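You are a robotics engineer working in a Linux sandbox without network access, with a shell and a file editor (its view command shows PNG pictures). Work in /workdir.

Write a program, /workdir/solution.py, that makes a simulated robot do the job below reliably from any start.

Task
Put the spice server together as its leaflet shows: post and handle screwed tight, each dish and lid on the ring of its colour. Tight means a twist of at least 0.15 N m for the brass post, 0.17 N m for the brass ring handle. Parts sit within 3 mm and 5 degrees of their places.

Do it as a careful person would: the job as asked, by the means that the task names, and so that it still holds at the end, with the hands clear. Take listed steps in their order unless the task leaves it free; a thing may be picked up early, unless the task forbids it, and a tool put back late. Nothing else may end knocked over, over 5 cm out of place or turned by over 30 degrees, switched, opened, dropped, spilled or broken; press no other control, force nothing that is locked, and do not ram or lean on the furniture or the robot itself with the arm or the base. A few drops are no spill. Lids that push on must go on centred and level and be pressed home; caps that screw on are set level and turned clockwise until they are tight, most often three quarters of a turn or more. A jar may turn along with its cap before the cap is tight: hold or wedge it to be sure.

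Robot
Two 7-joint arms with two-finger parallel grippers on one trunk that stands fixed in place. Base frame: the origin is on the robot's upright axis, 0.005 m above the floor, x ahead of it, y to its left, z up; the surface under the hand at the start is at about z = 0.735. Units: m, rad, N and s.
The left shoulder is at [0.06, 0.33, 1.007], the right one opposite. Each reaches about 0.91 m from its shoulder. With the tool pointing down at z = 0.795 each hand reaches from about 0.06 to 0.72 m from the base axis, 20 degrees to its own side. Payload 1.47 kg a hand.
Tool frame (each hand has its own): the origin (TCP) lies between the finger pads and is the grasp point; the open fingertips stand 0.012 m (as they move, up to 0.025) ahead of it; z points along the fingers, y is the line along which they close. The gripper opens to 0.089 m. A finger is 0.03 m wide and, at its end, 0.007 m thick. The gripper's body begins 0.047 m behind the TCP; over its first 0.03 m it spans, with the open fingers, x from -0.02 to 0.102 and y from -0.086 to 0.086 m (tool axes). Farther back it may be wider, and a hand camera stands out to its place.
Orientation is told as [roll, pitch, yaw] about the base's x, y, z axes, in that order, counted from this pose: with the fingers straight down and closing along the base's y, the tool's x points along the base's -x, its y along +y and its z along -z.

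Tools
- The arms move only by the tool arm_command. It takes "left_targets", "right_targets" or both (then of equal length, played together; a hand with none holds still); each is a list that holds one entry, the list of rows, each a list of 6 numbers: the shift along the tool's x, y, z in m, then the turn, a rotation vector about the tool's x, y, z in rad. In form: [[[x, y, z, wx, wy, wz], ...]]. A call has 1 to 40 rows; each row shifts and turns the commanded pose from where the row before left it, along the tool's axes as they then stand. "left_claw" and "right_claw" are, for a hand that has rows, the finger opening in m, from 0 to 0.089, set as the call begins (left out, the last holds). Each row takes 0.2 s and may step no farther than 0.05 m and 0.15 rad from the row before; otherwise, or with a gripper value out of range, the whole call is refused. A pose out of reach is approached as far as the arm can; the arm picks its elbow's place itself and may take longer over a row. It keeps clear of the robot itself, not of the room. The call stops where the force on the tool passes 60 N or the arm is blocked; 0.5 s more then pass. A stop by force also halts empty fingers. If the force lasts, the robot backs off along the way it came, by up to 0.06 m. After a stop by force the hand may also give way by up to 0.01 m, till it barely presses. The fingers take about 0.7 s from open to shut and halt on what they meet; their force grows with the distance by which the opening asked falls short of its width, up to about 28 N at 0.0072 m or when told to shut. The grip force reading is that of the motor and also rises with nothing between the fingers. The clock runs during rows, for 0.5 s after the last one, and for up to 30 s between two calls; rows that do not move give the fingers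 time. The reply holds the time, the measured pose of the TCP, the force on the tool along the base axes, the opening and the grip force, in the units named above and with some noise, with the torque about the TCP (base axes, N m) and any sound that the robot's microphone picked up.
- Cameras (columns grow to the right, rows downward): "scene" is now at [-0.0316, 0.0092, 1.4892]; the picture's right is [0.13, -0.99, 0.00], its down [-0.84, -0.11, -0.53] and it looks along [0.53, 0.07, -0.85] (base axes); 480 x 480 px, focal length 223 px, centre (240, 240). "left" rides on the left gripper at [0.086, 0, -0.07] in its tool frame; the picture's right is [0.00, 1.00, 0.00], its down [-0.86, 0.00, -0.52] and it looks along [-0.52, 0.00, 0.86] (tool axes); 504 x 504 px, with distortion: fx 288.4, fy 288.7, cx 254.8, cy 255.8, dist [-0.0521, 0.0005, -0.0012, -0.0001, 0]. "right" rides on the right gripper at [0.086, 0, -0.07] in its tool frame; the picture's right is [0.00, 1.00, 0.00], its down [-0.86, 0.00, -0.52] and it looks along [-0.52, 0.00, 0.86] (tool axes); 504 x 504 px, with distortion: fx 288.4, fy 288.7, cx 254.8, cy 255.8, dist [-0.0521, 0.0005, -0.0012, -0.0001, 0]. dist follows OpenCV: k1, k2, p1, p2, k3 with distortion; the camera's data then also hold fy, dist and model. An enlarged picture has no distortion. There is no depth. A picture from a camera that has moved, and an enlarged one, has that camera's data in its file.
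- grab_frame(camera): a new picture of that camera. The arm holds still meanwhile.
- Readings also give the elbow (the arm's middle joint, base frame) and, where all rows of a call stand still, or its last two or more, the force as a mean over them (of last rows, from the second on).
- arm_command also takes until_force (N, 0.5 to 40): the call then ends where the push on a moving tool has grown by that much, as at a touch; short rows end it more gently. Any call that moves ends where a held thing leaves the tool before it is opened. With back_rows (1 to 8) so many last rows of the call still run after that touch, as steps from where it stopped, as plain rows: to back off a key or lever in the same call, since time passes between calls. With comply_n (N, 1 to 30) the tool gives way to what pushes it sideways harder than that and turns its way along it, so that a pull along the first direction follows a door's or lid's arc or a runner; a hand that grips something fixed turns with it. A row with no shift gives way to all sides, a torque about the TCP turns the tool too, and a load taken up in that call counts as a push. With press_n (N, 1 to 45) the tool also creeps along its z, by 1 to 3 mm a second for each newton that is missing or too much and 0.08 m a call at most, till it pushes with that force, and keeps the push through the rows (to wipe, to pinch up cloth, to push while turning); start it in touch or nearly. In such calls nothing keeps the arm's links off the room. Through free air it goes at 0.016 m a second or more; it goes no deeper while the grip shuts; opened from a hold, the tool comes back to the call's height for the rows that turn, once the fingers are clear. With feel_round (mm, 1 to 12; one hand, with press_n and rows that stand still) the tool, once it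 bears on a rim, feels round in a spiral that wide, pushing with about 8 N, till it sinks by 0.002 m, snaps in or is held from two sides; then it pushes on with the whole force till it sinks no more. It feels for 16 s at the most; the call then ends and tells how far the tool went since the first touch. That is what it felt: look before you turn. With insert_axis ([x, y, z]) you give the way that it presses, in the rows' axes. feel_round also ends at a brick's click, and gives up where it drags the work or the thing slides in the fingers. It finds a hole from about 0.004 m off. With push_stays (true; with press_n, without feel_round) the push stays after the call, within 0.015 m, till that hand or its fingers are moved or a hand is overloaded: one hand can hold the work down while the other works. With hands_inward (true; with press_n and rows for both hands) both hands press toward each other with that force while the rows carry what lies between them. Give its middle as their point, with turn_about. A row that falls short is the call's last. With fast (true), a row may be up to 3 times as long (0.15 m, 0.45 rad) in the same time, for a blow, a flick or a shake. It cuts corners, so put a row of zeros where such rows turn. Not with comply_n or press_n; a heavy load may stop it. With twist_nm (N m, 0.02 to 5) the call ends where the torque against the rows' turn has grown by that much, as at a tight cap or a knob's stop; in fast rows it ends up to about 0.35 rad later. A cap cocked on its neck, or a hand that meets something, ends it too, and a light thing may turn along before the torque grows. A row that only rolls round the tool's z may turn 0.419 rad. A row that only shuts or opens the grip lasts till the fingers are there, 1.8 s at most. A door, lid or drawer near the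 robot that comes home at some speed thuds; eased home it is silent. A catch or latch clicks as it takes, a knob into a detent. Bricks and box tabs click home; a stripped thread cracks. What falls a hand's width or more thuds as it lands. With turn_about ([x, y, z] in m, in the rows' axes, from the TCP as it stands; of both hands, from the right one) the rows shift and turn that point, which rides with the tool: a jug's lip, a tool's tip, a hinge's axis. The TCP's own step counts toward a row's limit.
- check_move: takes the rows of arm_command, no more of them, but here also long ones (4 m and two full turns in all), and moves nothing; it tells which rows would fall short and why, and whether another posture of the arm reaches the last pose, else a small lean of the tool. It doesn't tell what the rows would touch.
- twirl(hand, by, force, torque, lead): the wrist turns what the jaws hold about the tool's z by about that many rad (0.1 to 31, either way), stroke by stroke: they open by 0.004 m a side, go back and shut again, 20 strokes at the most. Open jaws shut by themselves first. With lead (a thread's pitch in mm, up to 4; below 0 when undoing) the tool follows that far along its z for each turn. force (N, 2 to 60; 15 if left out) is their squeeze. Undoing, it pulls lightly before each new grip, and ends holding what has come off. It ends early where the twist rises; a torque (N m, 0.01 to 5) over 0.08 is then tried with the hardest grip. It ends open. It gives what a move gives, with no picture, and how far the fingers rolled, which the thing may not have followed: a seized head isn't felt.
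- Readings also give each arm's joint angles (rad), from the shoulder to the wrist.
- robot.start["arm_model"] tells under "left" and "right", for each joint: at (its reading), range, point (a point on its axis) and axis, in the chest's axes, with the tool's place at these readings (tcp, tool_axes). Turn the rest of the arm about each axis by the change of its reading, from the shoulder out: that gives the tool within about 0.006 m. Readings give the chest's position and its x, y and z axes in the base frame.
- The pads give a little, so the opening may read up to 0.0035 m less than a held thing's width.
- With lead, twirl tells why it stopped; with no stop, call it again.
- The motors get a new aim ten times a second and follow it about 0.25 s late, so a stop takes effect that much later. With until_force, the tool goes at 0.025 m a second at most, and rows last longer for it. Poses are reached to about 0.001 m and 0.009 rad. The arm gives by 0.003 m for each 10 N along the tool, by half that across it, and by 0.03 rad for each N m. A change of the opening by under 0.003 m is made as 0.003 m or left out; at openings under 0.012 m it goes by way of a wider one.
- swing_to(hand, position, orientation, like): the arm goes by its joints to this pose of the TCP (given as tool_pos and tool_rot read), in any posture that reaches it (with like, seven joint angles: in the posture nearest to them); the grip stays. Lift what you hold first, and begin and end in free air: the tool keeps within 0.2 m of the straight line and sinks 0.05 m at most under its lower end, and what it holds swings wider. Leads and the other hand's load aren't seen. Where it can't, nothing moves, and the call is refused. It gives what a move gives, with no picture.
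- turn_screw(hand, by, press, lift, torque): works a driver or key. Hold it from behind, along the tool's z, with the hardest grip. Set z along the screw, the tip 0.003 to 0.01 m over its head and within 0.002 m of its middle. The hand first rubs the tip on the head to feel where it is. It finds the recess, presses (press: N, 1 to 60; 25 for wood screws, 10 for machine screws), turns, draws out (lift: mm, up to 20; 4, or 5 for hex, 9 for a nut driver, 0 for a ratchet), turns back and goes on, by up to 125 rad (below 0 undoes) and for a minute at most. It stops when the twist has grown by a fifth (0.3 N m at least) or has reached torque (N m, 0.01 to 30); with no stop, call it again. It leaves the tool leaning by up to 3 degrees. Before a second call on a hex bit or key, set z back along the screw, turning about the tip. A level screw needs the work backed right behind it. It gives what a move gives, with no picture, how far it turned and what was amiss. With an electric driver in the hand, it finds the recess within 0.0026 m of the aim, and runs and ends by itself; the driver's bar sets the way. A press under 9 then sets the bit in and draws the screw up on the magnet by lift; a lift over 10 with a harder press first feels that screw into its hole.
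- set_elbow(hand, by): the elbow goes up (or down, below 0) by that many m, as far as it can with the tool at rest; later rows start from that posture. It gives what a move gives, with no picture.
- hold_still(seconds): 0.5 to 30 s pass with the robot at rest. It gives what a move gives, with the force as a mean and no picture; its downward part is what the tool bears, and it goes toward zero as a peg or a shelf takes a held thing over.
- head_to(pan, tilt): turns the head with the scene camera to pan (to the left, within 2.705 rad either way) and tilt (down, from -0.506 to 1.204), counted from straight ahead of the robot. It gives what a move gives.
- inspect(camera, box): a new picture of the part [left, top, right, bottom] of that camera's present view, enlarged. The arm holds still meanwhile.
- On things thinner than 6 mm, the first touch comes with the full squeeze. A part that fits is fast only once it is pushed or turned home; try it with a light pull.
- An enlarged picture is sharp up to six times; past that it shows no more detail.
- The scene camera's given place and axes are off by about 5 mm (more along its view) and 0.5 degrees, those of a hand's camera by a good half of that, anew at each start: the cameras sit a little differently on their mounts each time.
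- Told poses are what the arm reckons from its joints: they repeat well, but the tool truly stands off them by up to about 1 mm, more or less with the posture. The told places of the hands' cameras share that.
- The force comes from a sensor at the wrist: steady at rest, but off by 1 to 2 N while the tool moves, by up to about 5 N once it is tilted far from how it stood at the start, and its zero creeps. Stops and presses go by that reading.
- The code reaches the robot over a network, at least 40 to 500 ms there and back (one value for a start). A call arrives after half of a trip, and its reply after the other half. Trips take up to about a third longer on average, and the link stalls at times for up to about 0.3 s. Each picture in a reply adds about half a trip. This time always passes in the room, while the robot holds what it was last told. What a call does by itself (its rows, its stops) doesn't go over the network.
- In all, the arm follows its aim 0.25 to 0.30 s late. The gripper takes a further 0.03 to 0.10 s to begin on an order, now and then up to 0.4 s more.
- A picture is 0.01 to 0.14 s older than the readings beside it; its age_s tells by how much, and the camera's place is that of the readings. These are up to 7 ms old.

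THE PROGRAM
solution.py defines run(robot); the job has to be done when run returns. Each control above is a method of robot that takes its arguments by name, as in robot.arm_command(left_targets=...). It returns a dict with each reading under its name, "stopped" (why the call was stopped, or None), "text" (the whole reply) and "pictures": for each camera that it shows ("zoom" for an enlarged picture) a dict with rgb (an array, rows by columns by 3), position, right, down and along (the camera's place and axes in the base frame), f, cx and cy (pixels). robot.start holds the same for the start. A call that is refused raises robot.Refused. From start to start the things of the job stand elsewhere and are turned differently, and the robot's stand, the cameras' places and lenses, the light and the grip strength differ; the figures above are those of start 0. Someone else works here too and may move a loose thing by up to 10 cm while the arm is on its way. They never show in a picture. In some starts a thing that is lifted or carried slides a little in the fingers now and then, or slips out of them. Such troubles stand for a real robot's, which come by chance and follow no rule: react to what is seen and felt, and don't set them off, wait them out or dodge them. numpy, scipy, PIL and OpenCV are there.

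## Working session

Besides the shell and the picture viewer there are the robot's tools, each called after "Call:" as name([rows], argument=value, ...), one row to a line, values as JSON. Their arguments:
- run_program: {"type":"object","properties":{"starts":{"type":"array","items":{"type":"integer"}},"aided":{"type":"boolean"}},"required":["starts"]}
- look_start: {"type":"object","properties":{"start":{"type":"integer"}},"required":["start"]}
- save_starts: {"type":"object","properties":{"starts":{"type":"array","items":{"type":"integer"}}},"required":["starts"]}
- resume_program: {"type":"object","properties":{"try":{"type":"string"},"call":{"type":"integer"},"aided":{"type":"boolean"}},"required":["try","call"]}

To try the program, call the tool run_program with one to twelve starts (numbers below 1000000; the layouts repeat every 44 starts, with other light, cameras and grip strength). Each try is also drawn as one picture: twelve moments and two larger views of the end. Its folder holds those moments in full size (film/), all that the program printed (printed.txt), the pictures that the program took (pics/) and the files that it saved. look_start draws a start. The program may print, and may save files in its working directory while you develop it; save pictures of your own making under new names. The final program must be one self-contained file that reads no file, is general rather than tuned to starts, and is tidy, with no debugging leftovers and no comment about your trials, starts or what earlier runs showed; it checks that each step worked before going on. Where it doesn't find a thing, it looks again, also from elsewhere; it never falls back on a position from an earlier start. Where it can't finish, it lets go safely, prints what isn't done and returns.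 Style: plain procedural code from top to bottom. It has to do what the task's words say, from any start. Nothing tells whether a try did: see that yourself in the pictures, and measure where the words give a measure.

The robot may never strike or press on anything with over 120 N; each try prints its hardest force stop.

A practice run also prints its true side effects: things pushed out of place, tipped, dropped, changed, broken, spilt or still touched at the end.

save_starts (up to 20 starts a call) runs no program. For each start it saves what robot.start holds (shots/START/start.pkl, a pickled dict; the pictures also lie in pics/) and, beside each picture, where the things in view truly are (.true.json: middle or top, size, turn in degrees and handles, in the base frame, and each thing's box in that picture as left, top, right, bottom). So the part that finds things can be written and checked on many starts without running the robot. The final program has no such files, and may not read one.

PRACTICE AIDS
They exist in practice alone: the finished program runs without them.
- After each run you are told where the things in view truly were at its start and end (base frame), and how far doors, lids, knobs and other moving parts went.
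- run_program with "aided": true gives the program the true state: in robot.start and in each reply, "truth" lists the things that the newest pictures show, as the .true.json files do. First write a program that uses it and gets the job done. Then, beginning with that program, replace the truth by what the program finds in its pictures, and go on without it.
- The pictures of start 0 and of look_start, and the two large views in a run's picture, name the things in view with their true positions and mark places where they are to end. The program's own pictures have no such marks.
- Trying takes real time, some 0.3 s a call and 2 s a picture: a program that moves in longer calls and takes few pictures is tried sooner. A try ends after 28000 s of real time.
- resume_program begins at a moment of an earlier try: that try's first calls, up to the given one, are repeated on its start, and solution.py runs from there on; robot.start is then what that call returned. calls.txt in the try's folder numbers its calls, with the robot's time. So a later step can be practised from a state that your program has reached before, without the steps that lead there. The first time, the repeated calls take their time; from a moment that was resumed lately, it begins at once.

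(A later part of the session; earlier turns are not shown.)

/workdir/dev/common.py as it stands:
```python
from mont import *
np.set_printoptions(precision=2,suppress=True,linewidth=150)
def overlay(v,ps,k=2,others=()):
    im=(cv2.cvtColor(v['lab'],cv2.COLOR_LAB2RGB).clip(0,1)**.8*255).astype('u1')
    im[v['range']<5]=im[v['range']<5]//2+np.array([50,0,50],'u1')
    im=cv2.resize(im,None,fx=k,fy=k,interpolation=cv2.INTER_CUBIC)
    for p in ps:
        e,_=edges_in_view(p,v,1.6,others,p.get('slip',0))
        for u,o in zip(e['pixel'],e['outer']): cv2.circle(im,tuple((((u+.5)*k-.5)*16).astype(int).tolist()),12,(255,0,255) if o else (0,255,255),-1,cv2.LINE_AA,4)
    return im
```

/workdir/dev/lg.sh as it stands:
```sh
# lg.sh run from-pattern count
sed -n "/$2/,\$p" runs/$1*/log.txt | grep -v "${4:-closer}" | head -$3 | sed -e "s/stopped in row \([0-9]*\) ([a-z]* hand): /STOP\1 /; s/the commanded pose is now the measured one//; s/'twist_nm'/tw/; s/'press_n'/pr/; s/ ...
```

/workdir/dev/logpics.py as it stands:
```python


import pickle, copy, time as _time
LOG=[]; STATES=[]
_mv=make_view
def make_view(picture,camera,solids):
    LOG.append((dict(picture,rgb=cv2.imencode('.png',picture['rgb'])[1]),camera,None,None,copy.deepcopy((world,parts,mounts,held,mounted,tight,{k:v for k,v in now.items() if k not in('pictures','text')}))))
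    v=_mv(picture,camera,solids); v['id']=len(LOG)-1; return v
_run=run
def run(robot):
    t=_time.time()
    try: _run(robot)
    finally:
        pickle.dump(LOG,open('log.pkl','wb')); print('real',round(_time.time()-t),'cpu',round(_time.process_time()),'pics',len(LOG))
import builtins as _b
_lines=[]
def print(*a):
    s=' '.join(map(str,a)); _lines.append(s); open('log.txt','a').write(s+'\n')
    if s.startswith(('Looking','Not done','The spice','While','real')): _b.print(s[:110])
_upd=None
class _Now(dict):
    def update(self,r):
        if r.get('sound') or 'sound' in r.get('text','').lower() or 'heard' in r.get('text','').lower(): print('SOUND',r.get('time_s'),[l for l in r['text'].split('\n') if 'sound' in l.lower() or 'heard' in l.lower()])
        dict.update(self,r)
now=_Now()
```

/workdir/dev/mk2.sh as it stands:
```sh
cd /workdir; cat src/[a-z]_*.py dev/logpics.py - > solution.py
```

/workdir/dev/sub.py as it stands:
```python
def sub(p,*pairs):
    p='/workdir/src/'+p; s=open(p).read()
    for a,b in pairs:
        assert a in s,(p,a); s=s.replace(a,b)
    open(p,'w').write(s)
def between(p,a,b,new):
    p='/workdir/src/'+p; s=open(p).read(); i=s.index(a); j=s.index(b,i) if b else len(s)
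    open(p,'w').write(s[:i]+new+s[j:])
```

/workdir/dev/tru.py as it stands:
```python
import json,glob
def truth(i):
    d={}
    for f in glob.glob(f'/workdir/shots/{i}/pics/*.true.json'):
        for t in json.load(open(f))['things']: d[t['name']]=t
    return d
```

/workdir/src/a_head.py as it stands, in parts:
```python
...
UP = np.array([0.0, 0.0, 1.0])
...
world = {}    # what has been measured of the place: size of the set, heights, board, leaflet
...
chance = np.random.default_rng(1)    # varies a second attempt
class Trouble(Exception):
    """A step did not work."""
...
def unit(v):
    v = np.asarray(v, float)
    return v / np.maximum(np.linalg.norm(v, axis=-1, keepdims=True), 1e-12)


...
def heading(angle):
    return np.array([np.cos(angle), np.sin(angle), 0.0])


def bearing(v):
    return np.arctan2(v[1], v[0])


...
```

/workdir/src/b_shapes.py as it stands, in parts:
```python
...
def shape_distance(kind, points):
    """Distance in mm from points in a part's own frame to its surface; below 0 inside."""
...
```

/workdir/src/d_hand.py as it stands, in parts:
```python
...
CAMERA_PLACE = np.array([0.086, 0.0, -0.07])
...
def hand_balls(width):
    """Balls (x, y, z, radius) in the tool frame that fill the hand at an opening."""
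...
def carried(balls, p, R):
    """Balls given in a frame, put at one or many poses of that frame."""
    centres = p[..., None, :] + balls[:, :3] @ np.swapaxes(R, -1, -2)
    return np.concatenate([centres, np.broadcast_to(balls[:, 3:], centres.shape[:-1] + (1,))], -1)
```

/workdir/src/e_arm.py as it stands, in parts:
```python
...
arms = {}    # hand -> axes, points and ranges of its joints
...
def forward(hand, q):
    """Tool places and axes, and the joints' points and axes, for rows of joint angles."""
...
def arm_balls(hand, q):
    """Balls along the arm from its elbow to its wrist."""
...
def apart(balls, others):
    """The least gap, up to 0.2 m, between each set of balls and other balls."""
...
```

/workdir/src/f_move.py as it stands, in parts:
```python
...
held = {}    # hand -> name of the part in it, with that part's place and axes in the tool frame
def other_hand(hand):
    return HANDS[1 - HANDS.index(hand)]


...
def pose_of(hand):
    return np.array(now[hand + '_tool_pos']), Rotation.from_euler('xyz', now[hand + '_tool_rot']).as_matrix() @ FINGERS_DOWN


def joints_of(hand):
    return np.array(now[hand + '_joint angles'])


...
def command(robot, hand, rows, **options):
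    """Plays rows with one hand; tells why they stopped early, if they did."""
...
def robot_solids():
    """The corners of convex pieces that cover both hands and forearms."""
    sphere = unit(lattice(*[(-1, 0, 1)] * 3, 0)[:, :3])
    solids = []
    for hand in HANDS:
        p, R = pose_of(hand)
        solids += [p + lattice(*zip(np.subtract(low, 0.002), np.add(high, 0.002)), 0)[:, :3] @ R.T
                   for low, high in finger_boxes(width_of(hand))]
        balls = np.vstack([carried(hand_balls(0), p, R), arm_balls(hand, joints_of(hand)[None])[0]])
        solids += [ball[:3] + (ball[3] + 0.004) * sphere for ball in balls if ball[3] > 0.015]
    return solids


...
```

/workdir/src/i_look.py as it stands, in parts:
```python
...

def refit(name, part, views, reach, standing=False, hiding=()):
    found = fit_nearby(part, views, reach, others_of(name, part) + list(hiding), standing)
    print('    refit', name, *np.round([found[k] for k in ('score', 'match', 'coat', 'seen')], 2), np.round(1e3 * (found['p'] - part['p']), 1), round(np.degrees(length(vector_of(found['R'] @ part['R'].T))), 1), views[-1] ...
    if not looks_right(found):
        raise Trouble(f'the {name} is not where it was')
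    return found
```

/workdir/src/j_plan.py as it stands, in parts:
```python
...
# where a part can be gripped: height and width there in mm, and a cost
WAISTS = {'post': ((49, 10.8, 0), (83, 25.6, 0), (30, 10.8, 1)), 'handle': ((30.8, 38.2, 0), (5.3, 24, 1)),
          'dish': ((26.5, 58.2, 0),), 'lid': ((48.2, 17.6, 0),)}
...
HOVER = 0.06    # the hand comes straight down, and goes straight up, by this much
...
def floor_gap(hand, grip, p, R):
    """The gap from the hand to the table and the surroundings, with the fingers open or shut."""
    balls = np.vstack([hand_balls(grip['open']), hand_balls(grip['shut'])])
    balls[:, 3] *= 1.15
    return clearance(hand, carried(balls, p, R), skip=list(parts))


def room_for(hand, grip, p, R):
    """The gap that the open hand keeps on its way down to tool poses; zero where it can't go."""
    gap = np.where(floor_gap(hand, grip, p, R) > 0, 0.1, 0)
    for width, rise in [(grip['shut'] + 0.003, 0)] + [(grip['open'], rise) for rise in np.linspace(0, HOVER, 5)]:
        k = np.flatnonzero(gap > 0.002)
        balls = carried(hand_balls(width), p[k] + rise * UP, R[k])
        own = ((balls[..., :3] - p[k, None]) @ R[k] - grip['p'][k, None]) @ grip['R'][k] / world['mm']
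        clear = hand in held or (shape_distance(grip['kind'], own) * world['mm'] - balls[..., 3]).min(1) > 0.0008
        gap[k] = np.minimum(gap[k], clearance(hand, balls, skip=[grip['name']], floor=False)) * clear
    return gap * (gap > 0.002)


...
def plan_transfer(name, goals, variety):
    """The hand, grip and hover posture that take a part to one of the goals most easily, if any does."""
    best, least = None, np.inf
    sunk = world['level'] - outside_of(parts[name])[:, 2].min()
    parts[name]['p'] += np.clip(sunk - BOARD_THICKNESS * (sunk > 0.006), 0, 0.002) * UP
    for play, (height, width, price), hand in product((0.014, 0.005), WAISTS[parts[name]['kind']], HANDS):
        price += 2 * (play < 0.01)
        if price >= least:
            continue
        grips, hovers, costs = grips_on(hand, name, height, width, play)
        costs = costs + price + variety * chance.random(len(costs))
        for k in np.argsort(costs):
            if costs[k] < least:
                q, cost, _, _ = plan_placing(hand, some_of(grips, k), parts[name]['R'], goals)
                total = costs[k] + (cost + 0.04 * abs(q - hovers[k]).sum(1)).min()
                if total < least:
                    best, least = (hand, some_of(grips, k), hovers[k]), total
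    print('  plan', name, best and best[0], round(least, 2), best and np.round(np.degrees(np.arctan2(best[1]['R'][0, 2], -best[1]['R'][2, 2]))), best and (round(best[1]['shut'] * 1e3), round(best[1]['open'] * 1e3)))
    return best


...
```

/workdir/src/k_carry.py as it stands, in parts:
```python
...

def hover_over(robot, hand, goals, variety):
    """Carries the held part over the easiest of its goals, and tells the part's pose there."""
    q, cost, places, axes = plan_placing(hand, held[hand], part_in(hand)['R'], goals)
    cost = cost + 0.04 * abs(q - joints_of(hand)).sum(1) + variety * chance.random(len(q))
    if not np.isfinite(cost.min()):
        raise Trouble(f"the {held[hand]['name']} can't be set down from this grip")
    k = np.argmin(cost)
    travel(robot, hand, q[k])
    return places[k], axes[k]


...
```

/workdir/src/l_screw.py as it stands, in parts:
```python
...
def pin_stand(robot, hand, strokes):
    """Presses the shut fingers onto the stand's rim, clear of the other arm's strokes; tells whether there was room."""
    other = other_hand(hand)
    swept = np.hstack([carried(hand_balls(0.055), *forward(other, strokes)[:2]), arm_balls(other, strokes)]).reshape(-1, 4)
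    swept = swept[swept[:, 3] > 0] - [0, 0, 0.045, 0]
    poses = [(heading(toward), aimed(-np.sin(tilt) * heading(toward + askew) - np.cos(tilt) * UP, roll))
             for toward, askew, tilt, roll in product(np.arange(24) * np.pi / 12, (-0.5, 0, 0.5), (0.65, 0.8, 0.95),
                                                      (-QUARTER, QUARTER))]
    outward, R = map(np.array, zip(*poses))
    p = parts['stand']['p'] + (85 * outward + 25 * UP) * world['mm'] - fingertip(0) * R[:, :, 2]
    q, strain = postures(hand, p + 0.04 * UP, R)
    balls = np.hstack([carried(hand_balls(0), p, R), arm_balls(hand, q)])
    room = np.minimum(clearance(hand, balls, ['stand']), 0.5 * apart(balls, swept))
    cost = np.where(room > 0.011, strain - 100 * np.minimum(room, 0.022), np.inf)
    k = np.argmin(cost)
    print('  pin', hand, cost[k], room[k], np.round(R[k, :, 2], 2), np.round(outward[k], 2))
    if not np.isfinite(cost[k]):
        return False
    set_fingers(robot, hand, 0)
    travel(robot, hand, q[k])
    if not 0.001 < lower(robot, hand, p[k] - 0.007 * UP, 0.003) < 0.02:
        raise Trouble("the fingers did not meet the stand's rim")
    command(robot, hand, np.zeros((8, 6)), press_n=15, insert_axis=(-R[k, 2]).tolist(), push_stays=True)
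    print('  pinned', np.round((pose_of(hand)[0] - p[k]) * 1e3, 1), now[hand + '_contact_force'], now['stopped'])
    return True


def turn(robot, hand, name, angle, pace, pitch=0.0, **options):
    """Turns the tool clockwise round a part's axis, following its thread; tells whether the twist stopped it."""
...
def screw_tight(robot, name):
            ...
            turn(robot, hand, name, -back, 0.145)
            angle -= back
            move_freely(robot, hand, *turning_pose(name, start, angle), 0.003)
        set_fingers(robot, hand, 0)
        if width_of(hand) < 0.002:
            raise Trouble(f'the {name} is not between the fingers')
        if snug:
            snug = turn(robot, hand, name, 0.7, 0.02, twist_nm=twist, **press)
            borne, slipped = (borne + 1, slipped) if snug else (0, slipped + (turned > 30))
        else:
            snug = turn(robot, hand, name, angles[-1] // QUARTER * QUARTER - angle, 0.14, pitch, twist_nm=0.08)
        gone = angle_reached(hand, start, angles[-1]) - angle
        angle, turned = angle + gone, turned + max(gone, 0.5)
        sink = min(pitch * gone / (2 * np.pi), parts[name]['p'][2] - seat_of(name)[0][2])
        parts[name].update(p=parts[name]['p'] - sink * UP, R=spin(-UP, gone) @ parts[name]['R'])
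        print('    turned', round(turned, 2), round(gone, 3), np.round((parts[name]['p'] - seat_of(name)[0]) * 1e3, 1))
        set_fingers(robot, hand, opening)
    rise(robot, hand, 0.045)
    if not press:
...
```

```bash
cd /workdir && cat runs/027_start240/printed.txt; echo; cat runs/028_start240/printed.txt; cat dev/lib.py | head -60; cat dev/dry.py
```

```text
-0.1:STOP -0.002->-0.007 t0.09
-0.13:STOP -0.008->-0.026 t0.10
-0.16:free -0.019->-0.125 t-0.12
-1:free -0.134->-0.499 t-0.01
0.05:STOP -0.499->-0.298 t0.05
0.1:STOP -0.298->-0.096 t-0.10
0.15:STOP -0.096->0.012 t0.03
0.18:STOP 0.012->0.012 t0.01
0.21:STOP 0.012->0.014 t0.02
0.25:STOP 0.014->0.016 t0.00
0.3:STOP 0.016->0.018 t0.02
0.4:STOP 0.016->0.018 t0.04
0.5:STOP 0.018->0.030 t0.01
real 96 cpu 1 pics 0

-0.1:STOP -0.002->-0.014 t0.07
-0.13:free -0.007->-0.118 t-0.12
-1:free -0.120->-0.501 t0.00
0.05:STOP -0.501->-0.317 t0.05
0.1:STOP -0.324->-0.129 t-0.11
0.15:STOP -0.134->0.000 t0.03
0.18:STOP 0.000->0.002 t0.05
0.21:STOP 0.000->0.002 t0.05
0.25:STOP 0.000->0.002 t0.07
0.3:STOP 0.000->0.004 t0.08
0.4:STOP 0.002->0.002 t0.09
0.5:STOP 0.000->0.004 t0.12
real 133 cpu 1 pics 0
import sys,glob,pickle,time
sys.path.insert(0,'/workdir/dev')
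exec(''.join(open(f).read() for f in sorted(glob.glob('/workdir/src/[a-z]_*.py'))))
exec(open('/workdir/dev/common.py').read())
from tru import truth
def unview(e):
    return make_view(dict(e[0],rgb=cv2.imdecode(e[0]['rgb'],1)),e[1],robot_solids() if len(e)>4 else [])
def reset():
    world.clear(); parts.clear(); world.update(level=.75,mm=.001,surveyed=False); mounted.clear()
    for m in mounts.values(): m[:]=0
NAMES={'stand':'round cedar stand','post':'brass post','handle':'brass ring handle','yellow dish':'yellow paprika dish','green dish':'green cumin dish','blue dish':'blue salt dish','board':'grey wooden board',**{c+' lid':f'small {c} cone lid' for c in COLOURS}}
def true_fit(name,t,vs):
    fs=[]
    for tw in ([0] if t['tilt']<3 else np.arange(24)*np.pi/12 if name=='post' else np.arange(8)*np.pi/4):
        p=new_part(name,np.zeros(3),leaning(tw,np.radians(t['tilt']))); p['p']=t['centre']-middle_of(p); fs.append((likeness(p,vs,lattice(*[[-.003,0,.003]]*3,0)[:,:3]).max(),tw,p))
    return max((fit(p,vs,.006) for _,_,p in sorted(fs)[-3:]),key=lambda f:f['score'])
ALL=[c+' '+k for k in('lid','dish') for c in COLOURS]+['post','handle']
import copy,re
def load(run):
    global LOG
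    d=glob.glob(f'/workdir/runs/{run}')[0]; LOG=pickle.load(open(d+'/log.pkl','rb'))
    learn_arms(pickle.load(open(f"/workdir/shots/{int(d.split('start')[1])%44}/start.pkl",'rb'))); return LOG
def state(i):
    w,p,m,h,mo,ti,n=copy.deepcopy(LOG[i][4])
    for a,b in ((world,w),(parts,p),(mounts,m),(held,h),(now,n)): a.clear(); a.update(b)
    mounted[:]=mo; tight[:]=ti
    v=unview(LOG[i]); v['id']=i; return v
def axis_off(a,b): return round(float(np.degrees(np.arccos(min(1,a['R'][:,2]@b['R'][:,2])))),2)
exec(open('/workdir/dev/lib.py').read())
def setup(s):
    reset(); tight.clear(); held.clear()
    st=pickle.load(open(f'/workdir/shots/{s}/start.pkl','rb')); now.update(st); learn_arms(st)
    T={}
    for k in (132,88,44,0): T.update(truth(s+k))
    t=T[NAMES['stand']]; world.update(mm=t['size'][0]/200,level=t['foot_top_z'][0],surveyed=True)
    parts['stand']=dict(kind='stand',p=np.array([*t['centre'][:2],world['level']]),R=spin(UP,np.radians(t['yaw']+30)))
    t=T[NAMES['board']]; R=spin(UP,np.radians(t['yaw']+90)); b=world['board']=dict(p=np.array([*t['centre'][:2],world['level']]),R=R,half=np.array(t['size'][1::-1])/2)
    t=T.get('spice server leaflet')
    if t: y=np.radians(t['yaw']+90); world['leaflet']=dict(p=np.array([*t['centre'][:2],world['level']])-.093*heading(y),R=leaning(y+np.pi,np.radians(70)))
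    else: world['leaflet']=dict(p=b['p']+R[:,0]*(b['half'][0]+.07),R=leaning(bearing(R[:,0])+np.pi,np.radians(70)))
    rng=np.random.default_rng(s)
    for n in ORDER:
        t=T.get(NAMES[n])
        if not t: continue
        c=np.array(t['centre']); k=np.argmax(on_board(c)); tw=bearing(R[:,0])+[0,np.pi,np.pi/2,-np.pi/2][k] if ' ' in n else np.radians(t['yaw'])-np.pi/2
        p=new_part(n,np.zeros(3),leaning(tw,np.radians(t['tilt']))); p['p']=c-middle_of(p); parts[n]=p
    for h in HANDS: park(None,h)
def put(h,q):
    p,R,_,_=forward(h,q[None]); now[h+'_tool_pos']=p[0]; now[h+'_tool_rot']=Rotation.from_matrix(R[0]@FINGERS_DOWN).as_euler('xyz'); now[h+'_joint angles']=q
_travel=travel
def travel(r,h,q): put(h,q)
def set_fingers(r,h,w): now[h+"_width"]=w
def print0(*a): pass
if __name__=='__main__':
  _p=print
  for s in map(int,sys.argv[1:]):
    setup(s); out=[]; t=time.time()
    def print(*a): out.append(f'{a[1][0]+a[1].split()[-1][0]}:{(a[2] or "-")[0]}{a[3]:.1f}/{a[4] or 0:.0f}{a[5] if " " not in a[1] else ""}')
    for n in ORDER:
        if n in parts:
            if not plan_transfer(n,[(seat_of(n)[0],0,0)],0): plan_transfer(n,board_goals(n),0)
        parts[n]=new_part(n,seat_of(n)[0],np.eye(3))
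    _p(s,round(time.time()-t),*out,flush=True)
```

```bash
cd /workdir && cat > /tmp/e.py <<'EOF'
exec(open('dev/sub.py').read())
sub('f_move.py',
("""        balls = np.vstack([carried(hand_balls(0), p, R), arm_balls(hand, joints_of(hand)[None])[0]])
        solids += [ball[:3] + (ball[3] + 0.004) * sphere for ball in balls if ball[3] > 0.015]
""","""        solids += [ball[:3] + (ball[3] + 0.004) * sphere for ball in carried(hand_balls(0), p, R) if ball[3] > 0.015]
        links = [ball[:3] + (ball[3] + 0.006) * sphere for ball in arm_balls(hand, joints_of(hand)[None])[0]]
        solids += [np.vstack(pair) for pair in zip(links, links[1:])]
"""))
sub('j_plan.py',
("'post': ((49, 10.8, 0), (83, 25.6, 0), (30, 10.8, 1))","'post': ((50, 10.8, 0), (83, 25.6, 0), (38, 10.8, 0.7))"),
("""    gap = np.where(floor_gap(hand, grip, p, R) > 0, 0.1, 0)
""","""    gap = np.where(floor_gap(hand, grip, p, R) > 0, 0.1, 0)
    leeway = np.outer((-7, 0, 3) if grip['kind'] == 'post' else 0, UP)[:, None, None]    # along the part's axis, mm
"""),
("(shape_distance(grip['kind'], own) * world['mm'] - balls[..., 3]).min(1) > 0.0008","(shape_distance(grip['kind'], own + leeway) * world['mm'] - balls[..., 3]).min((0, 2)) > 0.0008"),
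("        price += 2 * (play < 0.01)\n","        price += 2 * (play < 0.01) + variety * chance.random()\n"))
sub('k_carry.py',
('''def hover_over(robot, hand, goals, variety):
''','''def hiding(hand, q, target, eye):
    """For each posture, from 0 to 1, how much the arm hides a target from an eye."""
    body = hand_balls(0)
    balls = np.hstack([carried(body[body[:, 3] > 0.015], *forward(hand, q)[:2]), arm_balls(hand, q)])
    return np.clip(1 - apart(balls, np.linspace([*target, 0], [*eye, 0], 30)) / 0.025, 0, 1)


def hover_over(robot, hand, goals, variety):
'''),
("""    if not np.isfinite(cost.min()):
        raise Trouble(f"the {held[hand]['name']} can't""","""    p, R = pose_of(other_hand(hand))
    for eye, weight in ((p + R @ CAMERA_PLACE, 0.8), (robot.start['pictures']['scene']['position'], 0.4)):
        cost += weight * hiding(hand, q, goals[0][0] + HOVER * UP, eye)
    if not np.isfinite(cost.min()):
        raise Trouble(f"the {held[hand]['name']} can't"""))
sub('i_look.py',("standing=False, hiding=()):","standing=False, before=()):"),("+ list(hiding)","+ list(before)"))
sub('l_screw.py',
("""    command(robot, hand, np.zeros((8, 6)), press_n=15, insert_axis=(-R[k, 2]).tolist(), push_stays=True)
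""","""    down = unit(-UP - 0.2 * R[k, :, 2] * [1, 1, 0])    # offsets the arm's give along the fingers
    command(robot, hand, np.zeros((8, 6)), press_n=15, insert_axis=(down @ R[k]).tolist(), push_stays=True)
"""),
("""            borne, slipped = (borne + 1, slipped) if snug else (0, slipped + (turned > 30))
""","""            borne, slipped = (borne + 1, slipped) if snug else (0, slipped + (turned > 30))
            turn(robot, hand, name, 0.025, 0.02)    # the wrist springs back after a stop
"""))
EOF
python3 /tmp/e.py && sh dev/mk2.sh </dev/null && time python3 dev/dry.py 0 3 11 14 20 25 29 37 43 2>&1 | cut -c1-220
```

```text
0 33 pp:r0.8/-52(12, 26) hh:-inf/0None hh:r1.8/-52(26, 40) yd:r0.4/-13 gd:l0.4/13 bd:l0.4/-13 yl:r0.2/-13 gl:r0.1/0 bl:l0.4/-26
3 33 pp:l1.6/78(24, 38) hh:l2.8/-65(36, 50) yd:r1.5/-39 gd:l0.6/13 bd:l1.3/-26 yl:r0.3/-26 gl:r0.1/-13 bl:l2.4/-52
11 34 pp:l1.0/-65(25, 39) hh:l3.0/78(38, 52) yd:l0.5/13 gd:l2.2/-26 bd:l0.3/-13 yl:l0.1/0 gl:l0.4/-26 bl:r0.2/13
14 35 pp:-inf/0None pp:l0.9/-91(11, 25) hh:l3.6/-65(39, 53) yd:l0.6/-13 gd:l0.5/-13 bd:l0.5/13 yl:l0.1/0 gl:l0.0/0 bl:r0.1/0
20 31 pp:l1.8/78(11, 25) hh:r2.7/-65(40, 54) yd:l0.4/13 gd:l1.3/-13 bd:l4.9/-52 yl:l0.1/0 gl:l0.1/13 bl:r1.2/-52
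25 29 pp:l1.0/-52(10, 24) hh:-inf/0None hh:-inf/0None yd:l0.4/-13 gd:l0.6/13 bd:l0.5/0 yl:l0.1/0 gl:r0.1/0 bl:l0.5/-26
29 30 pp:l1.7/-52(11, 25) hh:l2.8/65(39, 53) yd:l0.5/13 gd:l0.5/13 bd:l0.8/-26 yl:l0.1/0 gl:l0.1/0 bl:l0.1/0
37 35 pp:l2.1/-65(25, 39) hh:l2.5/-65(37, 51) yd:l0.6/13 gd:l0.5/13 bd:l2.1/0 yl:r0.1/-13 gl:l0.2/13 bl:r1.5/-52
43 30 pp:l1.0/-52(11, 25) hh:-inf/0None hh:l1.9/104(24, 38) yd:l2.0/-13 gd:l0.5/13 bd:l1.5/-52 yl:r0.7/-39 gl:r0.2/13 bl:l0.8/-39
real	4m51.417s
user	4m38.917s
sys	0m8.157s
```

```bash
cd /workdir && grep -h -A1 "  pin " runs/026*/log.txt | tr -s ' ' | cut -c1-150
```

```text
 pin right -1.408925400076414 0.015495671137756383 [ 0. 0.72 -0.7 ] [-0. -1. 0.]
 pinned [2.4 1.4 2.8] [-5.3, -2.6, 15.1] None
--
 pin right -1.7891161092707821 0.01881068494610305 [ 0. 0.61 -0.8 ] [-0. -1. 0.]
 pinned [2.3 0.1 0.5] [-5.8, -3.2, 14.5] None
--
 pin right -1.7788932235494868 0.01879127766078382 [-0.34 0.63 -0.7 ] [-0. -1. 0.]
 pinned [0.2 0.1 8. ] [-5.1, -3.6, 14.9] None
--
 pin right -2.0242310788695352 0.020969935759912017 [-0.29 0.53 -0.8 ] [-0. -1. 0.]
 pinned [ 0.7 -0. 7.5] [-5.8, -3.9, 14.4] None
--
 pin right -1.7918778258594883 0.01936402684077166 [ 0. 0.72 -0.7 ] [-0. -1. 0.]
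 pinned [ 1.8 -0.3 -0.7] [-4.3, -0.9, 13.4] None
--
 pin right -2.0574796344152886 0.021542684938815504 [ 0.14 0.59 -0.8 ] [ 0.26 -0.97 0. ]
 pinned [ 1.6 0.4 -1.3] [-5.4, -2.4, 15.3] None
--
 pin right -1.804839101523519 0.019023948343435133 [-0.5 0.52 -0.7 ] [ 0.26 -0.97 0. ]
 pinned [ 0.7 -0.2 0.4] [-3.6, -6.7, 14.5] None
--
 pin right -2.0476317070466807 0.021202606439930993 [-0.42 0.44 -0.8 ] [ 0.26 -0.97 0. ]
 pinned [ 0.9 0.1 -0.8] [-2.8, -5.9, 15.1] None
```

```bash
cd /workdir && cat > /tmp/e.py <<'EOF'
exec(open('dev/sub.py').read())
sub('l_screw.py',
("    down = unit(-UP - 0.2 * R[k, :, 2] * [1, 1, 0])    # offsets the arm's give along the fingers\n",
 "    down = unit(-UP - 0.25 * heading(bearing(p[k] - arms[hand]['point'][0])))    # a loaded arm shoves outward\n"))
EOF
python3 /tmp/e.py && sh dev/mk2.sh </dev/null
```

```text
(no output)
```

Call:
run_program(starts=[229,247,253,260,263,231,257,235,255,250,256,245])

```text
start 229: the program ran to its end; ended at 1037 s after 617 calls; force stops 0; side effects: none; picture: runs/029_start229/film.png
truly, at the start (base frame, m): round cedar stand middle [0.506, 0.144, 0.77], turned 102.0 degrees; blue salt dish middle [0.301, 0.39, 0.765], turned 144.0 degrees; small blue cone lid middle [0.619, -0.06, 0.78], turned 37.0 degrees; green cumin dish middle [0.554, 0.372, 0.769], turned -5.0 degrees; small green cone lid middle [0.504, -0.107, 0.78], turned -109.0 degrees; yellow paprika dish middle [0.32, 0.241, 0.769], turned -157.0 degrees; small yellow cone lid middle [0.398, -0.107, 0.78], turned -64.0 degrees; brass post middle [0.564, 0.007, 0.767], turned 141.0 degrees; brass ring handle middle [0.294, 0.039, 0.762], turned -51.0 degrees; grey wooden board middle [0.441, 0.111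, 0.749], turned -81.0 degrees; crank knob middle [0.624, -0.341, 0.76], turned -84.0 degrees; red napkin middle [0.73, -0.153, 0.768], its own corners [[0.767, -0.056, 0.744], [0.704, -0.126, 0.743], [0.729, -0.267, 0.743], [0.779, -0.107, 0.743]], 17% lying open; mill drawer middle [0.636, -0.435, 0.76], turned -84.0 degrees; hopper cover middle [0.727, -0.324, 0.752], turned -84.0 degrees
truly, at the end (base frame, m): round cedar stand middle [0.507, 0.145, 0.77], turned 101.0 degrees; blue salt dish middle [0.488, 0.088, 0.788], turned 130.0 degrees; small blue cone lid middle [0.488, 0.088, 0.822], turned 51.0 degrees; green cumin dish middle [0.565, 0.156, 0.788], turned -50.0 degrees; small green cone lid middle [0.565, 0.156, 0.822], turned 178.0 degrees; yellow paprika dish middle [0.469, 0.189, 0.788], turned -97.0 degrees; small yellow cone lid middle [0.469, 0.189, 0.822], turned -34.0 degrees; brass post middle [0.507, 0.145, 0.825], turned 171.0 degrees; brass ring handle middle [0.507, 0.145, 0.89], turned 150.0 degrees; grey wooden board middle [0.442, 0.111, 0.749], turned -81.0 degrees
Looking again: the green lid is not where it was.
The spice server is put together.
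real 1579 cpu 196 pics 235

start 247: the program ran to its end; ended at 1631 s after 712 calls; force stops 0; side effects: none; picture: runs/029_start247/film.png
truly, at the start (base frame, m): round cedar stand middle [0.461, 0.035, 0.762], turned -94.0 degrees; blue salt dish middle [0.376, 0.269, 0.761], turned 31.0 degrees; small blue cone lid middle [0.504, -0.246, 0.76], turned -124.0 degrees; green cumin dish middle [0.625, 0.224, 0.757], turned 85.0 degrees; small green cone lid middle [0.453, -0.109, 0.773], turned -93.0 degrees; yellow paprika dish middle [0.318, 0.169, 0.761], turned 8.0 degrees; small yellow cone lid middle [0.314, -0.182, 0.773], turned -59.0 degrees; brass post middle [0.262, 0.041, 0.754], turned 58.0 degrees; brass ring handle middle [0.465, 0.209, 0.753], turned 80.0 degrees; grey wooden board middle [0.418, 0.038, 0.739], turned -94.0 degrees; red napkin middle [0.673, -0.323, 0.757], its own corners [[0.726, -0.234, 0.734], [0.652, -0.292, 0.733], [0.652, -0.435, 0.733], [0.729, -0.287, 0.733]], 17% lying open; crank knob middle [0.535, -0.49, 0.749], turned -94.0 degrees; hopper cover middle [0.64, -0.492, 0.742], turned -94.0 degrees
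truly, at the end (base frame, m): round cedar stand middle [0.46, 0.035, 0.762], turned -95.0 degrees; blue salt dish middle [0.377, 0.269, 0.761], turned 31.0 degrees; small blue cone lid middle [0.504, -0.246, 0.76], turned -124.0 degrees; green cumin dish middle [0.395, 0.041, 0.782], turned 107.0 degrees; small green cone lid middle [0.454, -0.109, 0.773], turned -93.0 degrees; yellow paprika dish middle [0.487, -0.024, 0.782], turned -6.0 degrees; small yellow cone lid middle [0.315, -0.182, 0.773], turned -59.0 degrees; brass post middle [0.46, 0.035, 0.823], turned 29.0 degrees; brass ring handle middle [0.46, 0.035, 0.895], turned -67.0 degrees
Looking again: the yellow dish is not where it was.
Looking again: the blue dish is not to be seen.
Looking again: the blue dish is not to be seen.
Looking again: the blue dish is not to be seen.
Looking again: the blue dish is not to be seen.
Looking again: the blue dish is not to be seen.
Looking again: the blue dish is not to be seen.
Looking again: the blue dish is not to be seen.
Looking again: the blue dish is not to be seen.
Not done: blue dish, yellow lid, green lid, blue lid
real 2706 cpu 701 pics 286

start 253: the program ran to its end; ended at 1624 s after 775 calls; force stops 0; side effects: none; picture: runs/029_start253/film.png
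truly, at the start (base frame, m): round cedar stand middle [0.632, 0.12, 0.776], turned -103.0 degrees; blue salt dish middle [0.738, 0.278, 0.775], turned -106.0 degrees; small blue cone lid middle [0.677, -0.194, 0.775], turned 118.0 degrees; green cumin dish middle [0.535, 0.417, 0.771], turned 174.0 degrees; small green cone lid middle [0.548, -0.05, 0.786], turned -103.0 degrees; yellow paprika dish middle [0.492, 0.299, 0.775], turned -103.0 degrees; small yellow cone lid middle [0.455, 0.059, 0.786], turned -125.0 degrees; brass post middle [0.65, 0.251, 0.772], turned -133.0 degrees; brass ring handle middle [0.453, 0.137, 0.767], turned -126.0 degrees; crank knob middle [0.616, -0.364, 0.763], turned -103.0 degrees; grey wooden board middle [0.584, 0.131, 0.753], turned -103.0 degrees; mill drawer middle [0.597, -0.457, 0.763], turned -103.0 degrees
truly, at the end (base frame, m): round cedar stand middle [0.632, 0.12, 0.776], turned -104.0 degrees; blue salt dish middle [0.676, 0.167, 0.795], turned -167.0 degrees; small blue cone lid middle [0.677, -0.194, 0.775], turned 118.0 degrees; green cumin dish middle [0.57, 0.136, 0.795], turned 26.0 degrees; small green cone lid middle [0.57, 0.136, 0.832], turned -58.0 degrees; yellow paprika dish middle [0.649, 0.059, 0.795], turned 90.0 degrees; small yellow cone lid middle [0.649, 0.059, 0.832], turned -124.0 degrees; brass post middle [0.632, 0.12, 0.835], turned 99.0 degrees; brass ring handle middle [0.632, 0.12, 0.905], turned -24.0 degrees
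Looking again: the yellow dish is not where it was.
Looking again: there is no room to grip the blue lid.
Looking again: there is no room to grip the blue lid.
Looking again: there is no room to grip the blue lid.
Looking again: there is no room to grip the blue lid.
Looking again: there is no room to grip the blue lid.
Looking again: there is no room to grip the blue lid.
Looking again: there is no room to grip the blue lid.
Looking again: there is no room to grip the blue lid.
Not done: blue lid
real 2322 cpu 395 pics 333

start 260: the program ran to its end; ended at 1286 s after 735 calls; force stops 0; side effects: none; picture: runs/029_start260/film.png
truly, at the start (base frame, m): round cedar stand middle [0.642, 0.091, 0.77], turned -106.0 degrees; blue salt dish middle [0.653, 0.28, 0.769], turned -106.0 degrees; small blue cone lid middle [0.677, -0.135, 0.78], turned -88.0 degrees; green cumin dish middle [0.76, 0.299, 0.769], turned -16.0 degrees; small green cone lid middle [0.51, -0.075, 0.78], turned 150.0 degrees; yellow paprika dish middle [0.59, 0.39, 0.765], turned -129.0 degrees; small yellow cone lid middle [0.411, -0.122, 0.774], turned 151.0 degrees; brass post middle [0.541, 0.233, 0.766], turned 171.0 degrees; brass ring handle middle [0.486, 0.183, 0.76], turned 58.0 degrees
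truly, at the end (base frame, m): round cedar stand middle [0.631, 0.154, 0.77], turned -91.0 degrees; blue salt dish middle [0.666, 0.212, 0.79], turned 104.0 degrees; small blue cone lid middle [0.666, 0.212, 0.829], turned -137.0 degrees; green cumin dish middle [0.563, 0.155, 0.79], turned -32.0 degrees; small green cone lid middle [0.563, 0.154, 0.829], turned 150.0 degrees; yellow paprika dish middle [0.664, 0.095, 0.79], turned -115.0 degrees; small yellow cone lid middle [0.663, 0.095, 0.829], turned -176.0 degrees; brass post middle [0.631, 0.154, 0.833], turned -36.0 degrees; brass ring handle middle [0.631, 0.154, 0.907], turned -80.0 degrees
Looking again: the post is not between the fingers.
Looking again: a turn round the handle ended early: stopped in row 31 (left hand): the held thing left the too
Looking again: there is no clear way for the arm.
Looking again: there is no clear way for the arm.
The spice server is put together.
real 1975 cpu 155 pics 249

start 263: the program ran to its end; ended at 1132 s after 617 calls; force stops 0; side effects: none; picture: runs/029_start263/film.png
truly, at the start (base frame, m): round cedar stand middle [0.675, 0.126, 0.77], turned -85.0 degrees; blue salt dish middle [0.753, 0.426, 0.764], turned 118.0 degrees; small blue cone lid middle [0.769, -0.03, 0.78], turned -37.0 degrees; green cumin dish middle [0.763, 0.302, 0.769], turned 44.0 degrees; small green cone lid middle [0.676, -0.128, 0.78], turned -50.0 degrees; yellow paprika dish middle [0.622, 0.308, 0.769], turned 161.0 degrees; small yellow cone lid middle [0.55, -0.062, 0.78], turned -86.0 degrees; brass post middle [0.533, 0.131, 0.766], turned 1.0 degrees; brass ring handle middle [0.643, -0.013, 0.761], turned 91.0 degrees; grey wooden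 board middle [0.63, 0.122, 0.747], turned -85.0 degrees
truly, at the end (base frame, m): round cedar stand middle [0.683, 0.134, 0.77], turned -89.0 degrees; blue salt dish middle [0.714, 0.19, 0.789], turned -63.0 degrees; small blue cone lid middle [0.531, 0.009, 0.78], turned 54.0 degrees; green cumin dish middle [0.618, 0.132, 0.789], turned 33.0 degrees; small green cone lid middle [0.618, 0.131, 0.827], turned 26.0 degrees; yellow paprika dish middle [0.716, 0.079, 0.789], turned 90.0 degrees; small yellow cone lid middle [0.717, 0.079, 0.827], turned -164.0 degrees; brass post middle [0.683, 0.134, 0.831], turned -63.0 degrees; brass ring handle middle [0.683, 0.134, 0.901], turned -64.0 degrees
Looking again: there is no clear way for the arm.
Looking again: there is no clear way for the arm.
Looking again: there is no clear way for the arm.
Looking again: there is no clear way for the arm.
Looking again: there is no clear way for the arm.
Looking again: there is no clear way for the arm.
Looking again: there is no clear way for the arm.
Looking again: there is no clear way for the arm.
Looking again: there is no clear way for the arm.
Looking again: there is no clear way for the arm.
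Not done: blue lid
real 1785 cpu 187 pics 220

start 231: the program ran to its end; ended at 1101 s after 334 calls; force stops 0; side effects: none; picture: runs/029_start231/film.png
truly, at the start (base frame, m): round cedar stand middle [0.677, 0.102, 0.778], turned 110.0 degrees; blue salt dish middle [0.626, 0.356, 0.765], turned -27.0 degrees; small blue cone lid middle [0.685, -0.179, 0.779], turned -127.0 degrees; green cumin dish middle [0.734, 0.314, 0.777], turned 137.0 degrees; small green cone lid middle [0.471, -0.163, 0.782], turned -150.0 degrees; yellow paprika dish middle [0.495, 0.306, 0.777], turned 74.0 degrees; small yellow cone lid middle [0.473, -0.05, 0.788], turned -128.0 degrees; brass post middle [0.491, 0.112, 0.774], turned 23.0 degrees; brass ring handle middle [0.48, 0.202, 0.769], turned 61.0 degrees; grey wooden board middle [0.591, 0.091, 0.755], turned -93.0 degrees
truly, at the end (base frame, m): round cedar stand middle [0.677, 0.102, 0.778], turned 110.0 degrees; blue salt dish middle [0.626, 0.356, 0.765], turned -27.0 degrees; small blue cone lid middle [0.685, -0.179, 0.779], turned -127.0 degrees; green cumin dish middle [0.734, 0.314, 0.777], turned 137.0 degrees; small green cone lid middle [0.471, -0.163, 0.782], turned -150.0 degrees; yellow paprika dish middle [0.495, 0.306, 0.777], turned 74.0 degrees; small yellow cone lid middle [0.473, -0.05, 0.788], turned -128.0 degrees; brass post middle [0.677, 0.102, 0.842], turned -106.0 degrees; brass ring handle middle [0.48, 0.202, 0.769], turned 61.0 degrees
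Looking again: the post is not in the fingers as it should be.
Looking again: the post is not to be seen.
Looking again: the post is not to be seen.
Looking again: the post is not to be seen.
Looking again: the post is not to be seen.
Looking again: the post is not to be seen.
Looking again: the post is not to be seen.
Looking again: the post is not to be seen.
Not done: post, handle, yellow dish, green dish, blue dish, yellow lid, green lid, blue lid
real 3244 cpu 1751 pics 193

start 257: the program ran to its end; ended at 1102 s after 577 calls; force stops 0; side effects: server lid blue is still touched; picture: runs/029_start257/film.png
truly, at the start (base frame, m): round cedar stand middle [0.659, 0.116, 0.759], turned -163.0 degrees; blue salt dish middle [0.704, 0.424, 0.758], turned -18.0 degrees; small blue cone lid middle [0.811, -0.076, 0.756], turned 75.0 degrees; green cumin dish middle [0.522, 0.235, 0.758], turned 100.0 degrees; small green cone lid middle [0.658, -0.072, 0.769], turned 43.0 degrees; yellow paprika dish middle [0.45, 0.354, 0.758], turned 47.0 degrees; small yellow cone lid middle [0.568, -0.121, 0.763], turned -49.0 degrees; brass post middle [0.447, 0.261, 0.755], turned -88.0 degrees; brass ring handle middle [0.518, 0.02, 0.751], turned 110.0 degrees; grey wooden board middle [0.589, 0.152, 0.736], turned -76.0 degrees
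truly, at the end (base frame, m): round cedar stand middle [0.661, 0.118, 0.759], turned -163.0 degrees; blue salt dish middle [0.721, 0.104, 0.778], turned -78.0 degrees; small blue cone lid middle [0.781, -0.081, 0.952], turned 43.0 degrees; green cumin dish middle [0.643, 0.177, 0.778], turned 88.0 degrees; small green cone lid middle [0.642, 0.177, 0.813], turned 43.0 degrees; yellow paprika dish middle [0.619, 0.073, 0.778], turned -178.0 degrees; small yellow cone lid middle [0.618, 0.073, 0.813], turned 8.0 degrees; brass post middle [0.661, 0.118, 0.817], turned -33.0 degrees; brass ring handle middle [0.661, 0.118, 0.885], turned 128.0 degrees; red napkin middle [0.922, -0.092, 0.755], its own corners [[0.946, 0.008, 0.732], [0.893, -0.069, 0.731], [0.935, -0.205, 0.731], [0.965, -0.041, 0.731]], 17% lying open; crank knob middle [0.84, -0.292, 0.746], turned -76.0 degrees; hopper cover middle [0.94, -0.263, 0.74], turned -76.0 degrees; grey wooden board middle [0.59, 0.152, 0.736], turned -76.0 degrees; spindle sleeve middle [1.034, -0.245, 0.751], turned -76.0 degrees; mill drawer middle [0.864, -0.384, 0.748], turned -76.0 degrees; spice server leaflet middle [0.936, 0.279, 0.863], turned -74.0 degrees
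Looking again: there is no clear way for the arm.
Looking again: there is no clear way for the arm.
Looking again: there is no clear way for the arm.
Looking again: there is no clear way for the arm.
Looking again: there is no clear way for the arm.
Looking again: there is no clear way for the arm.
Looking again: there is no clear way for the arm.
Looking again: there is no clear way for the arm.
Looking again: there is no clear way for the arm.
While letting go: there is no clear way for the arm.
While letting go: there is no clear way for the arm.
Not done: blue lid
real 1495 cpu 146 pics 211

start 235: the program ran to its end; ended at 1094 s after 662 calls; force stops 0; side effects: none; picture: runs/029_start235/film.png
truly, at the start (base frame, m): round cedar stand middle [0.535, 0.127, 0.768], turned 93.0 degrees; blue salt dish middle [0.464, 0.328, 0.767], turned -77.0 degrees; small blue cone lid middle [0.706, -0.02, 0.778], turned 79.0 degrees; green cumin dish middle [0.535, 0.419, 0.761], turned 157.0 degrees; small green cone lid middle [0.375, 0.088, 0.778], turned -150.0 degrees; yellow paprika dish middle [0.617, 0.447, 0.754], turned 21.0 degrees; small yellow cone lid middle [0.607, -0.05, 0.778], turned -97.0 degrees; brass post middle [0.34, 0.257, 0.761], turned -92.0 degrees; brass ring handle middle [0.482, -0.115, 0.746], turned -118.0 degrees; grey wooden board middle [0.501, 0.153, 0.745], turned -77.0 degrees; crank knob middle [0.728, -0.279, 0.755], turned -79.0 degrees
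truly, at the end (base frame, m): round cedar stand middle [0.539, 0.13, 0.768], turned 91.0 degrees; blue salt dish middle [0.507, 0.073, 0.788], turned -166.0 degrees; small blue cone lid middle [0.507, 0.072, 0.825], turned 89.0 degrees; green cumin dish middle [0.604, 0.131, 0.788], turned -176.0 degrees; small green cone lid middle [0.604, 0.131, 0.825], turned -90.0 degrees; yellow paprika dish middle [0.506, 0.186, 0.788], turned -26.0 degrees; small yellow cone lid middle [0.506, 0.186, 0.825], turned -131.0 degrees; brass post middle [0.539, 0.13, 0.829], turned -99.0 degrees; brass ring handle middle [0.539, 0.13, 0.9], turned -138.0 degrees; grey wooden board middle [0.501, 0.153, 0.745], turned -77.0 degrees
Looking again: the yellow lid does not stay over its seat.
The spice server is put together.
real 1800 cpu 250 pics 256

start 255: the simulator could not run this start; take another

start 250: the program ran to its end; ended at 1303 s after 636 calls; force stops 0; side effects: none; picture: runs/029_start250/film.png
truly, at the start (base frame, m): round cedar stand middle [0.535, 0.111, 0.771], turned 7.0 degrees; blue salt dish middle [0.501, 0.409, 0.757], turned -47.0 degrees; small blue cone lid middle [0.597, -0.128, 0.768], turned 160.0 degrees; green cumin dish middle [0.68, 0.394, 0.757], turned -169.0 degrees; small green cone lid middle [0.359, 0.109, 0.781], turned -106.0 degrees; yellow paprika dish middle [0.519, 0.308, 0.77], turned 97.0 degrees; small yellow cone lid middle [0.382, -0.1, 0.774], turned -148.0 degrees; brass post middle [0.332, 0.223, 0.764], turned 104.0 degrees; brass ring handle middle [0.486, -0.124, 0.75], turned -41.0 degrees; grey wooden board middle [0.484, 0.149, 0.748], turned -95.0 degrees; crank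 knob middle [0.581, -0.351, 0.757], turned -95.0 degrees
truly, at the end (base frame, m): round cedar stand middle [0.533, 0.113, 0.771], turned 6.0 degrees; blue salt dish middle [0.476, 0.139, 0.79], turned -122.0 degrees; small blue cone lid middle [0.476, 0.139, 0.826], turned -154.0 degrees; green cumin dish middle [0.539, 0.05, 0.79], turned -124.0 degrees; small green cone lid middle [0.539, 0.05, 0.826], turned 87.0 degrees; yellow paprika dish middle [0.584, 0.15, 0.79], turned 97.0 degrees; small yellow cone lid middle [0.583, 0.15, 0.826], turned -131.0 degrees; brass post middle [0.533, 0.113, 0.83], turned -19.0 degrees; brass ring handle middle [0.533, 0.113, 0.899], turned 166.0 degrees; grey wooden board middle [0.484, 0.149, 0.748], turned -95.0 degrees
Looking again: the green dish is not where it was.
The spice server is put together.
real 2464 cpu 556 pics 247

start 256: the program ran to its end; ended at 1206 s after 726 calls; force stops 0; side effects: none; picture: runs/029_start256/film.png
truly, at the start (base frame, m): round cedar stand middle [0.574, 0.028, 0.759], turned -154.0 degrees; blue salt dish middle [0.539, 0.219, 0.758], turned -1.0 degrees; small blue cone lid middle [0.6, -0.222, 0.768], turned -155.0 degrees; green cumin dish middle [0.64, 0.259, 0.758], turned 93.0 degrees; small green cone lid middle [0.418, -0.178, 0.768], turned -71.0 degrees; yellow paprika dish middle [0.431, 0.293, 0.758], turned 35.0 degrees; small yellow cone lid middle [0.377, 0.01, 0.768], turned 45.0 degrees; brass post middle [0.63, 0.193, 0.755], turned 6.0 degrees; brass ring handle middle [0.362, 0.21, 0.748], turned -99.0 degrees; grey wooden board middle [0.499, 0.042, 0.736], turned -96.0 degrees; crank knob middle [0.582, -0.455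, 0.747], turned -97.0 degrees; red napkin middle [0.73, -0.298, 0.755], its own corners [[0.789, -0.212, 0.732], [0.711, -0.266, 0.731], [0.702, -0.408, 0.731], [0.789, -0.265, 0.731]], 17% lying open
truly, at the end (base frame, m): round cedar stand middle [0.575, 0.028, 0.759], turned -154.0 degrees; blue salt dish middle [0.637, 0.023, 0.777], turned -165.0 degrees; small blue cone lid middle [0.637, 0.023, 0.813], turned 86.0 degrees; green cumin dish middle [0.547, 0.084, 0.777], turned 93.0 degrees; small green cone lid middle [0.547, 0.083, 0.813], turned -58.0 degrees; yellow paprika dish middle [0.54, -0.024, 0.777], turned 21.0 degrees; small yellow cone lid middle [0.54, -0.024, 0.813], turned 0.0 degrees; brass post middle [0.575, 0.028, 0.817], turned -102.0 degrees; brass ring handle middle [0.575, 0.028, 0.886], turned 94.0 degrees
Looking again: the post is not in the fingers as it should be.
Looking again: there is no room for this grip on the handle.
Looking again: there is no room for this grip on the handle.
Looking again: the green dish is not where it was.
The spice server is put together.
real 1945 cpu 317 pics 280

start 245: the program ran to its end; ended at 1273 s after 752 calls; force stops 0; side effects: none; picture: runs/029_start245/film.png
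truly, at the start (base frame, m): round cedar stand middle [0.581, 0.074, 0.777], turned -103.0 degrees; blue salt dish middle [0.584, 0.257, 0.776], turned -103.0 degrees; small blue cone lid middle [0.663, -0.108, 0.786], turned 84.0 degrees; green cumin dish middle [0.697, 0.286, 0.776], turned 64.0 degrees; small green cone lid middle [0.533, -0.152, 0.786], turned -20.0 degrees; yellow paprika dish middle [0.474, 0.365, 0.764], turned -167.0 degrees; small yellow cone lid middle [0.418, -0.05, 0.786], turned 147.0 degrees; brass post middle [0.476, 0.146, 0.773], turned -1.0 degrees; brass ring handle middle [0.37, -0.134, 0.759], turned -126.0 degrees; grey wooden board middle [0.539, 0.084, 0.755], turned -103.0 degrees; crank knob middle [0.57, -0.423, 0.764], turned -101.0 degrees; red napkin middle [0.729, -0.277, 0.773], its own corners [[0.794, -0.196, 0.75], [0.713, -0.244, 0.749], [0.694, -0.385, 0.749], [0.79, -0.248, 0.749]], 17% lying open; mill drawer middle [0.553, -0.517, 0.766], turned -101.0 degrees; hopper cover middle [0.674, -0.439, 0.758], turned -101.0 degrees
truly, at the end (base frame, m): round cedar stand middle [0.583, 0.076, 0.777], turned -106.0 degrees; blue salt dish middle [0.627, 0.117, 0.795], turned -72.0 degrees; small blue cone lid middle [0.627, 0.117, 0.829], turned 22.0 degrees; green cumin dish middle [0.525, 0.093, 0.795], turned 34.0 degrees; small green cone lid middle [0.525, 0.093, 0.829], turned 12.0 degrees; yellow paprika dish middle [0.598, 0.017, 0.795], turned 90.0 degrees; small yellow cone lid middle [0.599, 0.017, 0.829], turned 155.0 degrees; brass post middle [0.583, 0.076, 0.833], turned 73.0 degrees; brass ring handle middle [0.583, 0.076, 0.899], turned 34.0 degrees
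Looking again: a move ended early: stopped in row 6 (left hand): the held thing left the tool; the commanded p
Looking again: the post does not stay over its seat.
Looking again: the post can't be set down from this grip.
Looking again: there is no clear way for the arm.
The spice server is put together.
real 2122 cpu 368 pics 292
```

```bash
cd /workdir; sh dev/lg.sh 029_start231 'survey' 30; grep -c closer runs/029_start231/log.txt
```

```text
survey 62.6 ss:0.00 bd:0.48 bl:0.54 gd:0.59 gl:0.64 yd:0.65 yl:0.74 hh:0.78 pp:0.82
post 62.6
 plan post right 0.92 -52.0 (25, 39)
 refit post 1.0 1.0 0.93 1.0 [0.7 0.1 0.1] 0.9 44
 refit post 0.99 0.99 0.92 1.0 [-0. -0. 0.1] 0.1 44
 refit post 1.0 1.0 0.94 1.0 [ 0. -0.3 0.4] 0.2 45
 refit post 1.0 1.0 0.94 2.0 [-0. 0.1 -0.2] 0.1 45
 down False [ 0.4 0.7 -0.2] False [ 2. -0.4 1.6] -0.0
 refit post 0.98 0.98 0.97 0.84 [-0.2 0.3 -1. ] 1.0 46
REFUSED right [ 0.49 0.56 0.06 1.73 0.84 0.96 -2. ] [0.42 0.75 0. 1.31 1.07 0.9 1.45] [[0.67669918 0.08492286 0.93229828]] it found no way there; nothing moved
 refit stand 0.87 0.88 0.9 2.55 [-0. -0. -0.] 0.2 49
 refit post 0.95 0.94 0.96 1.91 [ 0.4 -0.1 0.2] 0.4 49
 line up [ 0.2 -0.2 44.5] 0.5
 width 0.0 0.025321453000826062 019, 1.314, 1.075, 0.883, 1.429]
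right_elbow: [0.2821, -0.2331, 1.18]
chest position: [0.0, 0.0002, 1.007]
chest axes: [[1.0, 0.0, 0.0], [0.0, 1.0, 0.0], [0.0, 0.0, 1.0]]
head pan, tilt: [0.14, 0.892]
Looking again: the post is not in the fingers as it should be.
survey 233.3 ss:0.00 bd:0.50 bl:0.38 gd:0.46 gl:0.54 yd:0.55 yl:0.63 hh:0.73
post 233.3
Looking again: the post is not to be seen.
survey 360.6 ss:0.00 bd:0.48 bl:0.37 gd:0.48 gl:0.51 yd:0.52 yl:0.64 hh:0.74
post 360.6
Looking again: the post is not to be seen.
survey 477.6 ss:0.00 bd:0.46 bl:0.38 gd:0.49 gl:0.55 yd:0.61 yl:0.64 hh:0.66
post 477.6
Looking again: the post is not to be seen.
survey 590.6 ss:0.00 bd:0.38 bl:0.48 gd:0.43 gl:0.55 yd:0.57 yl:0.59 hh:0.72
post 590.6
59
```

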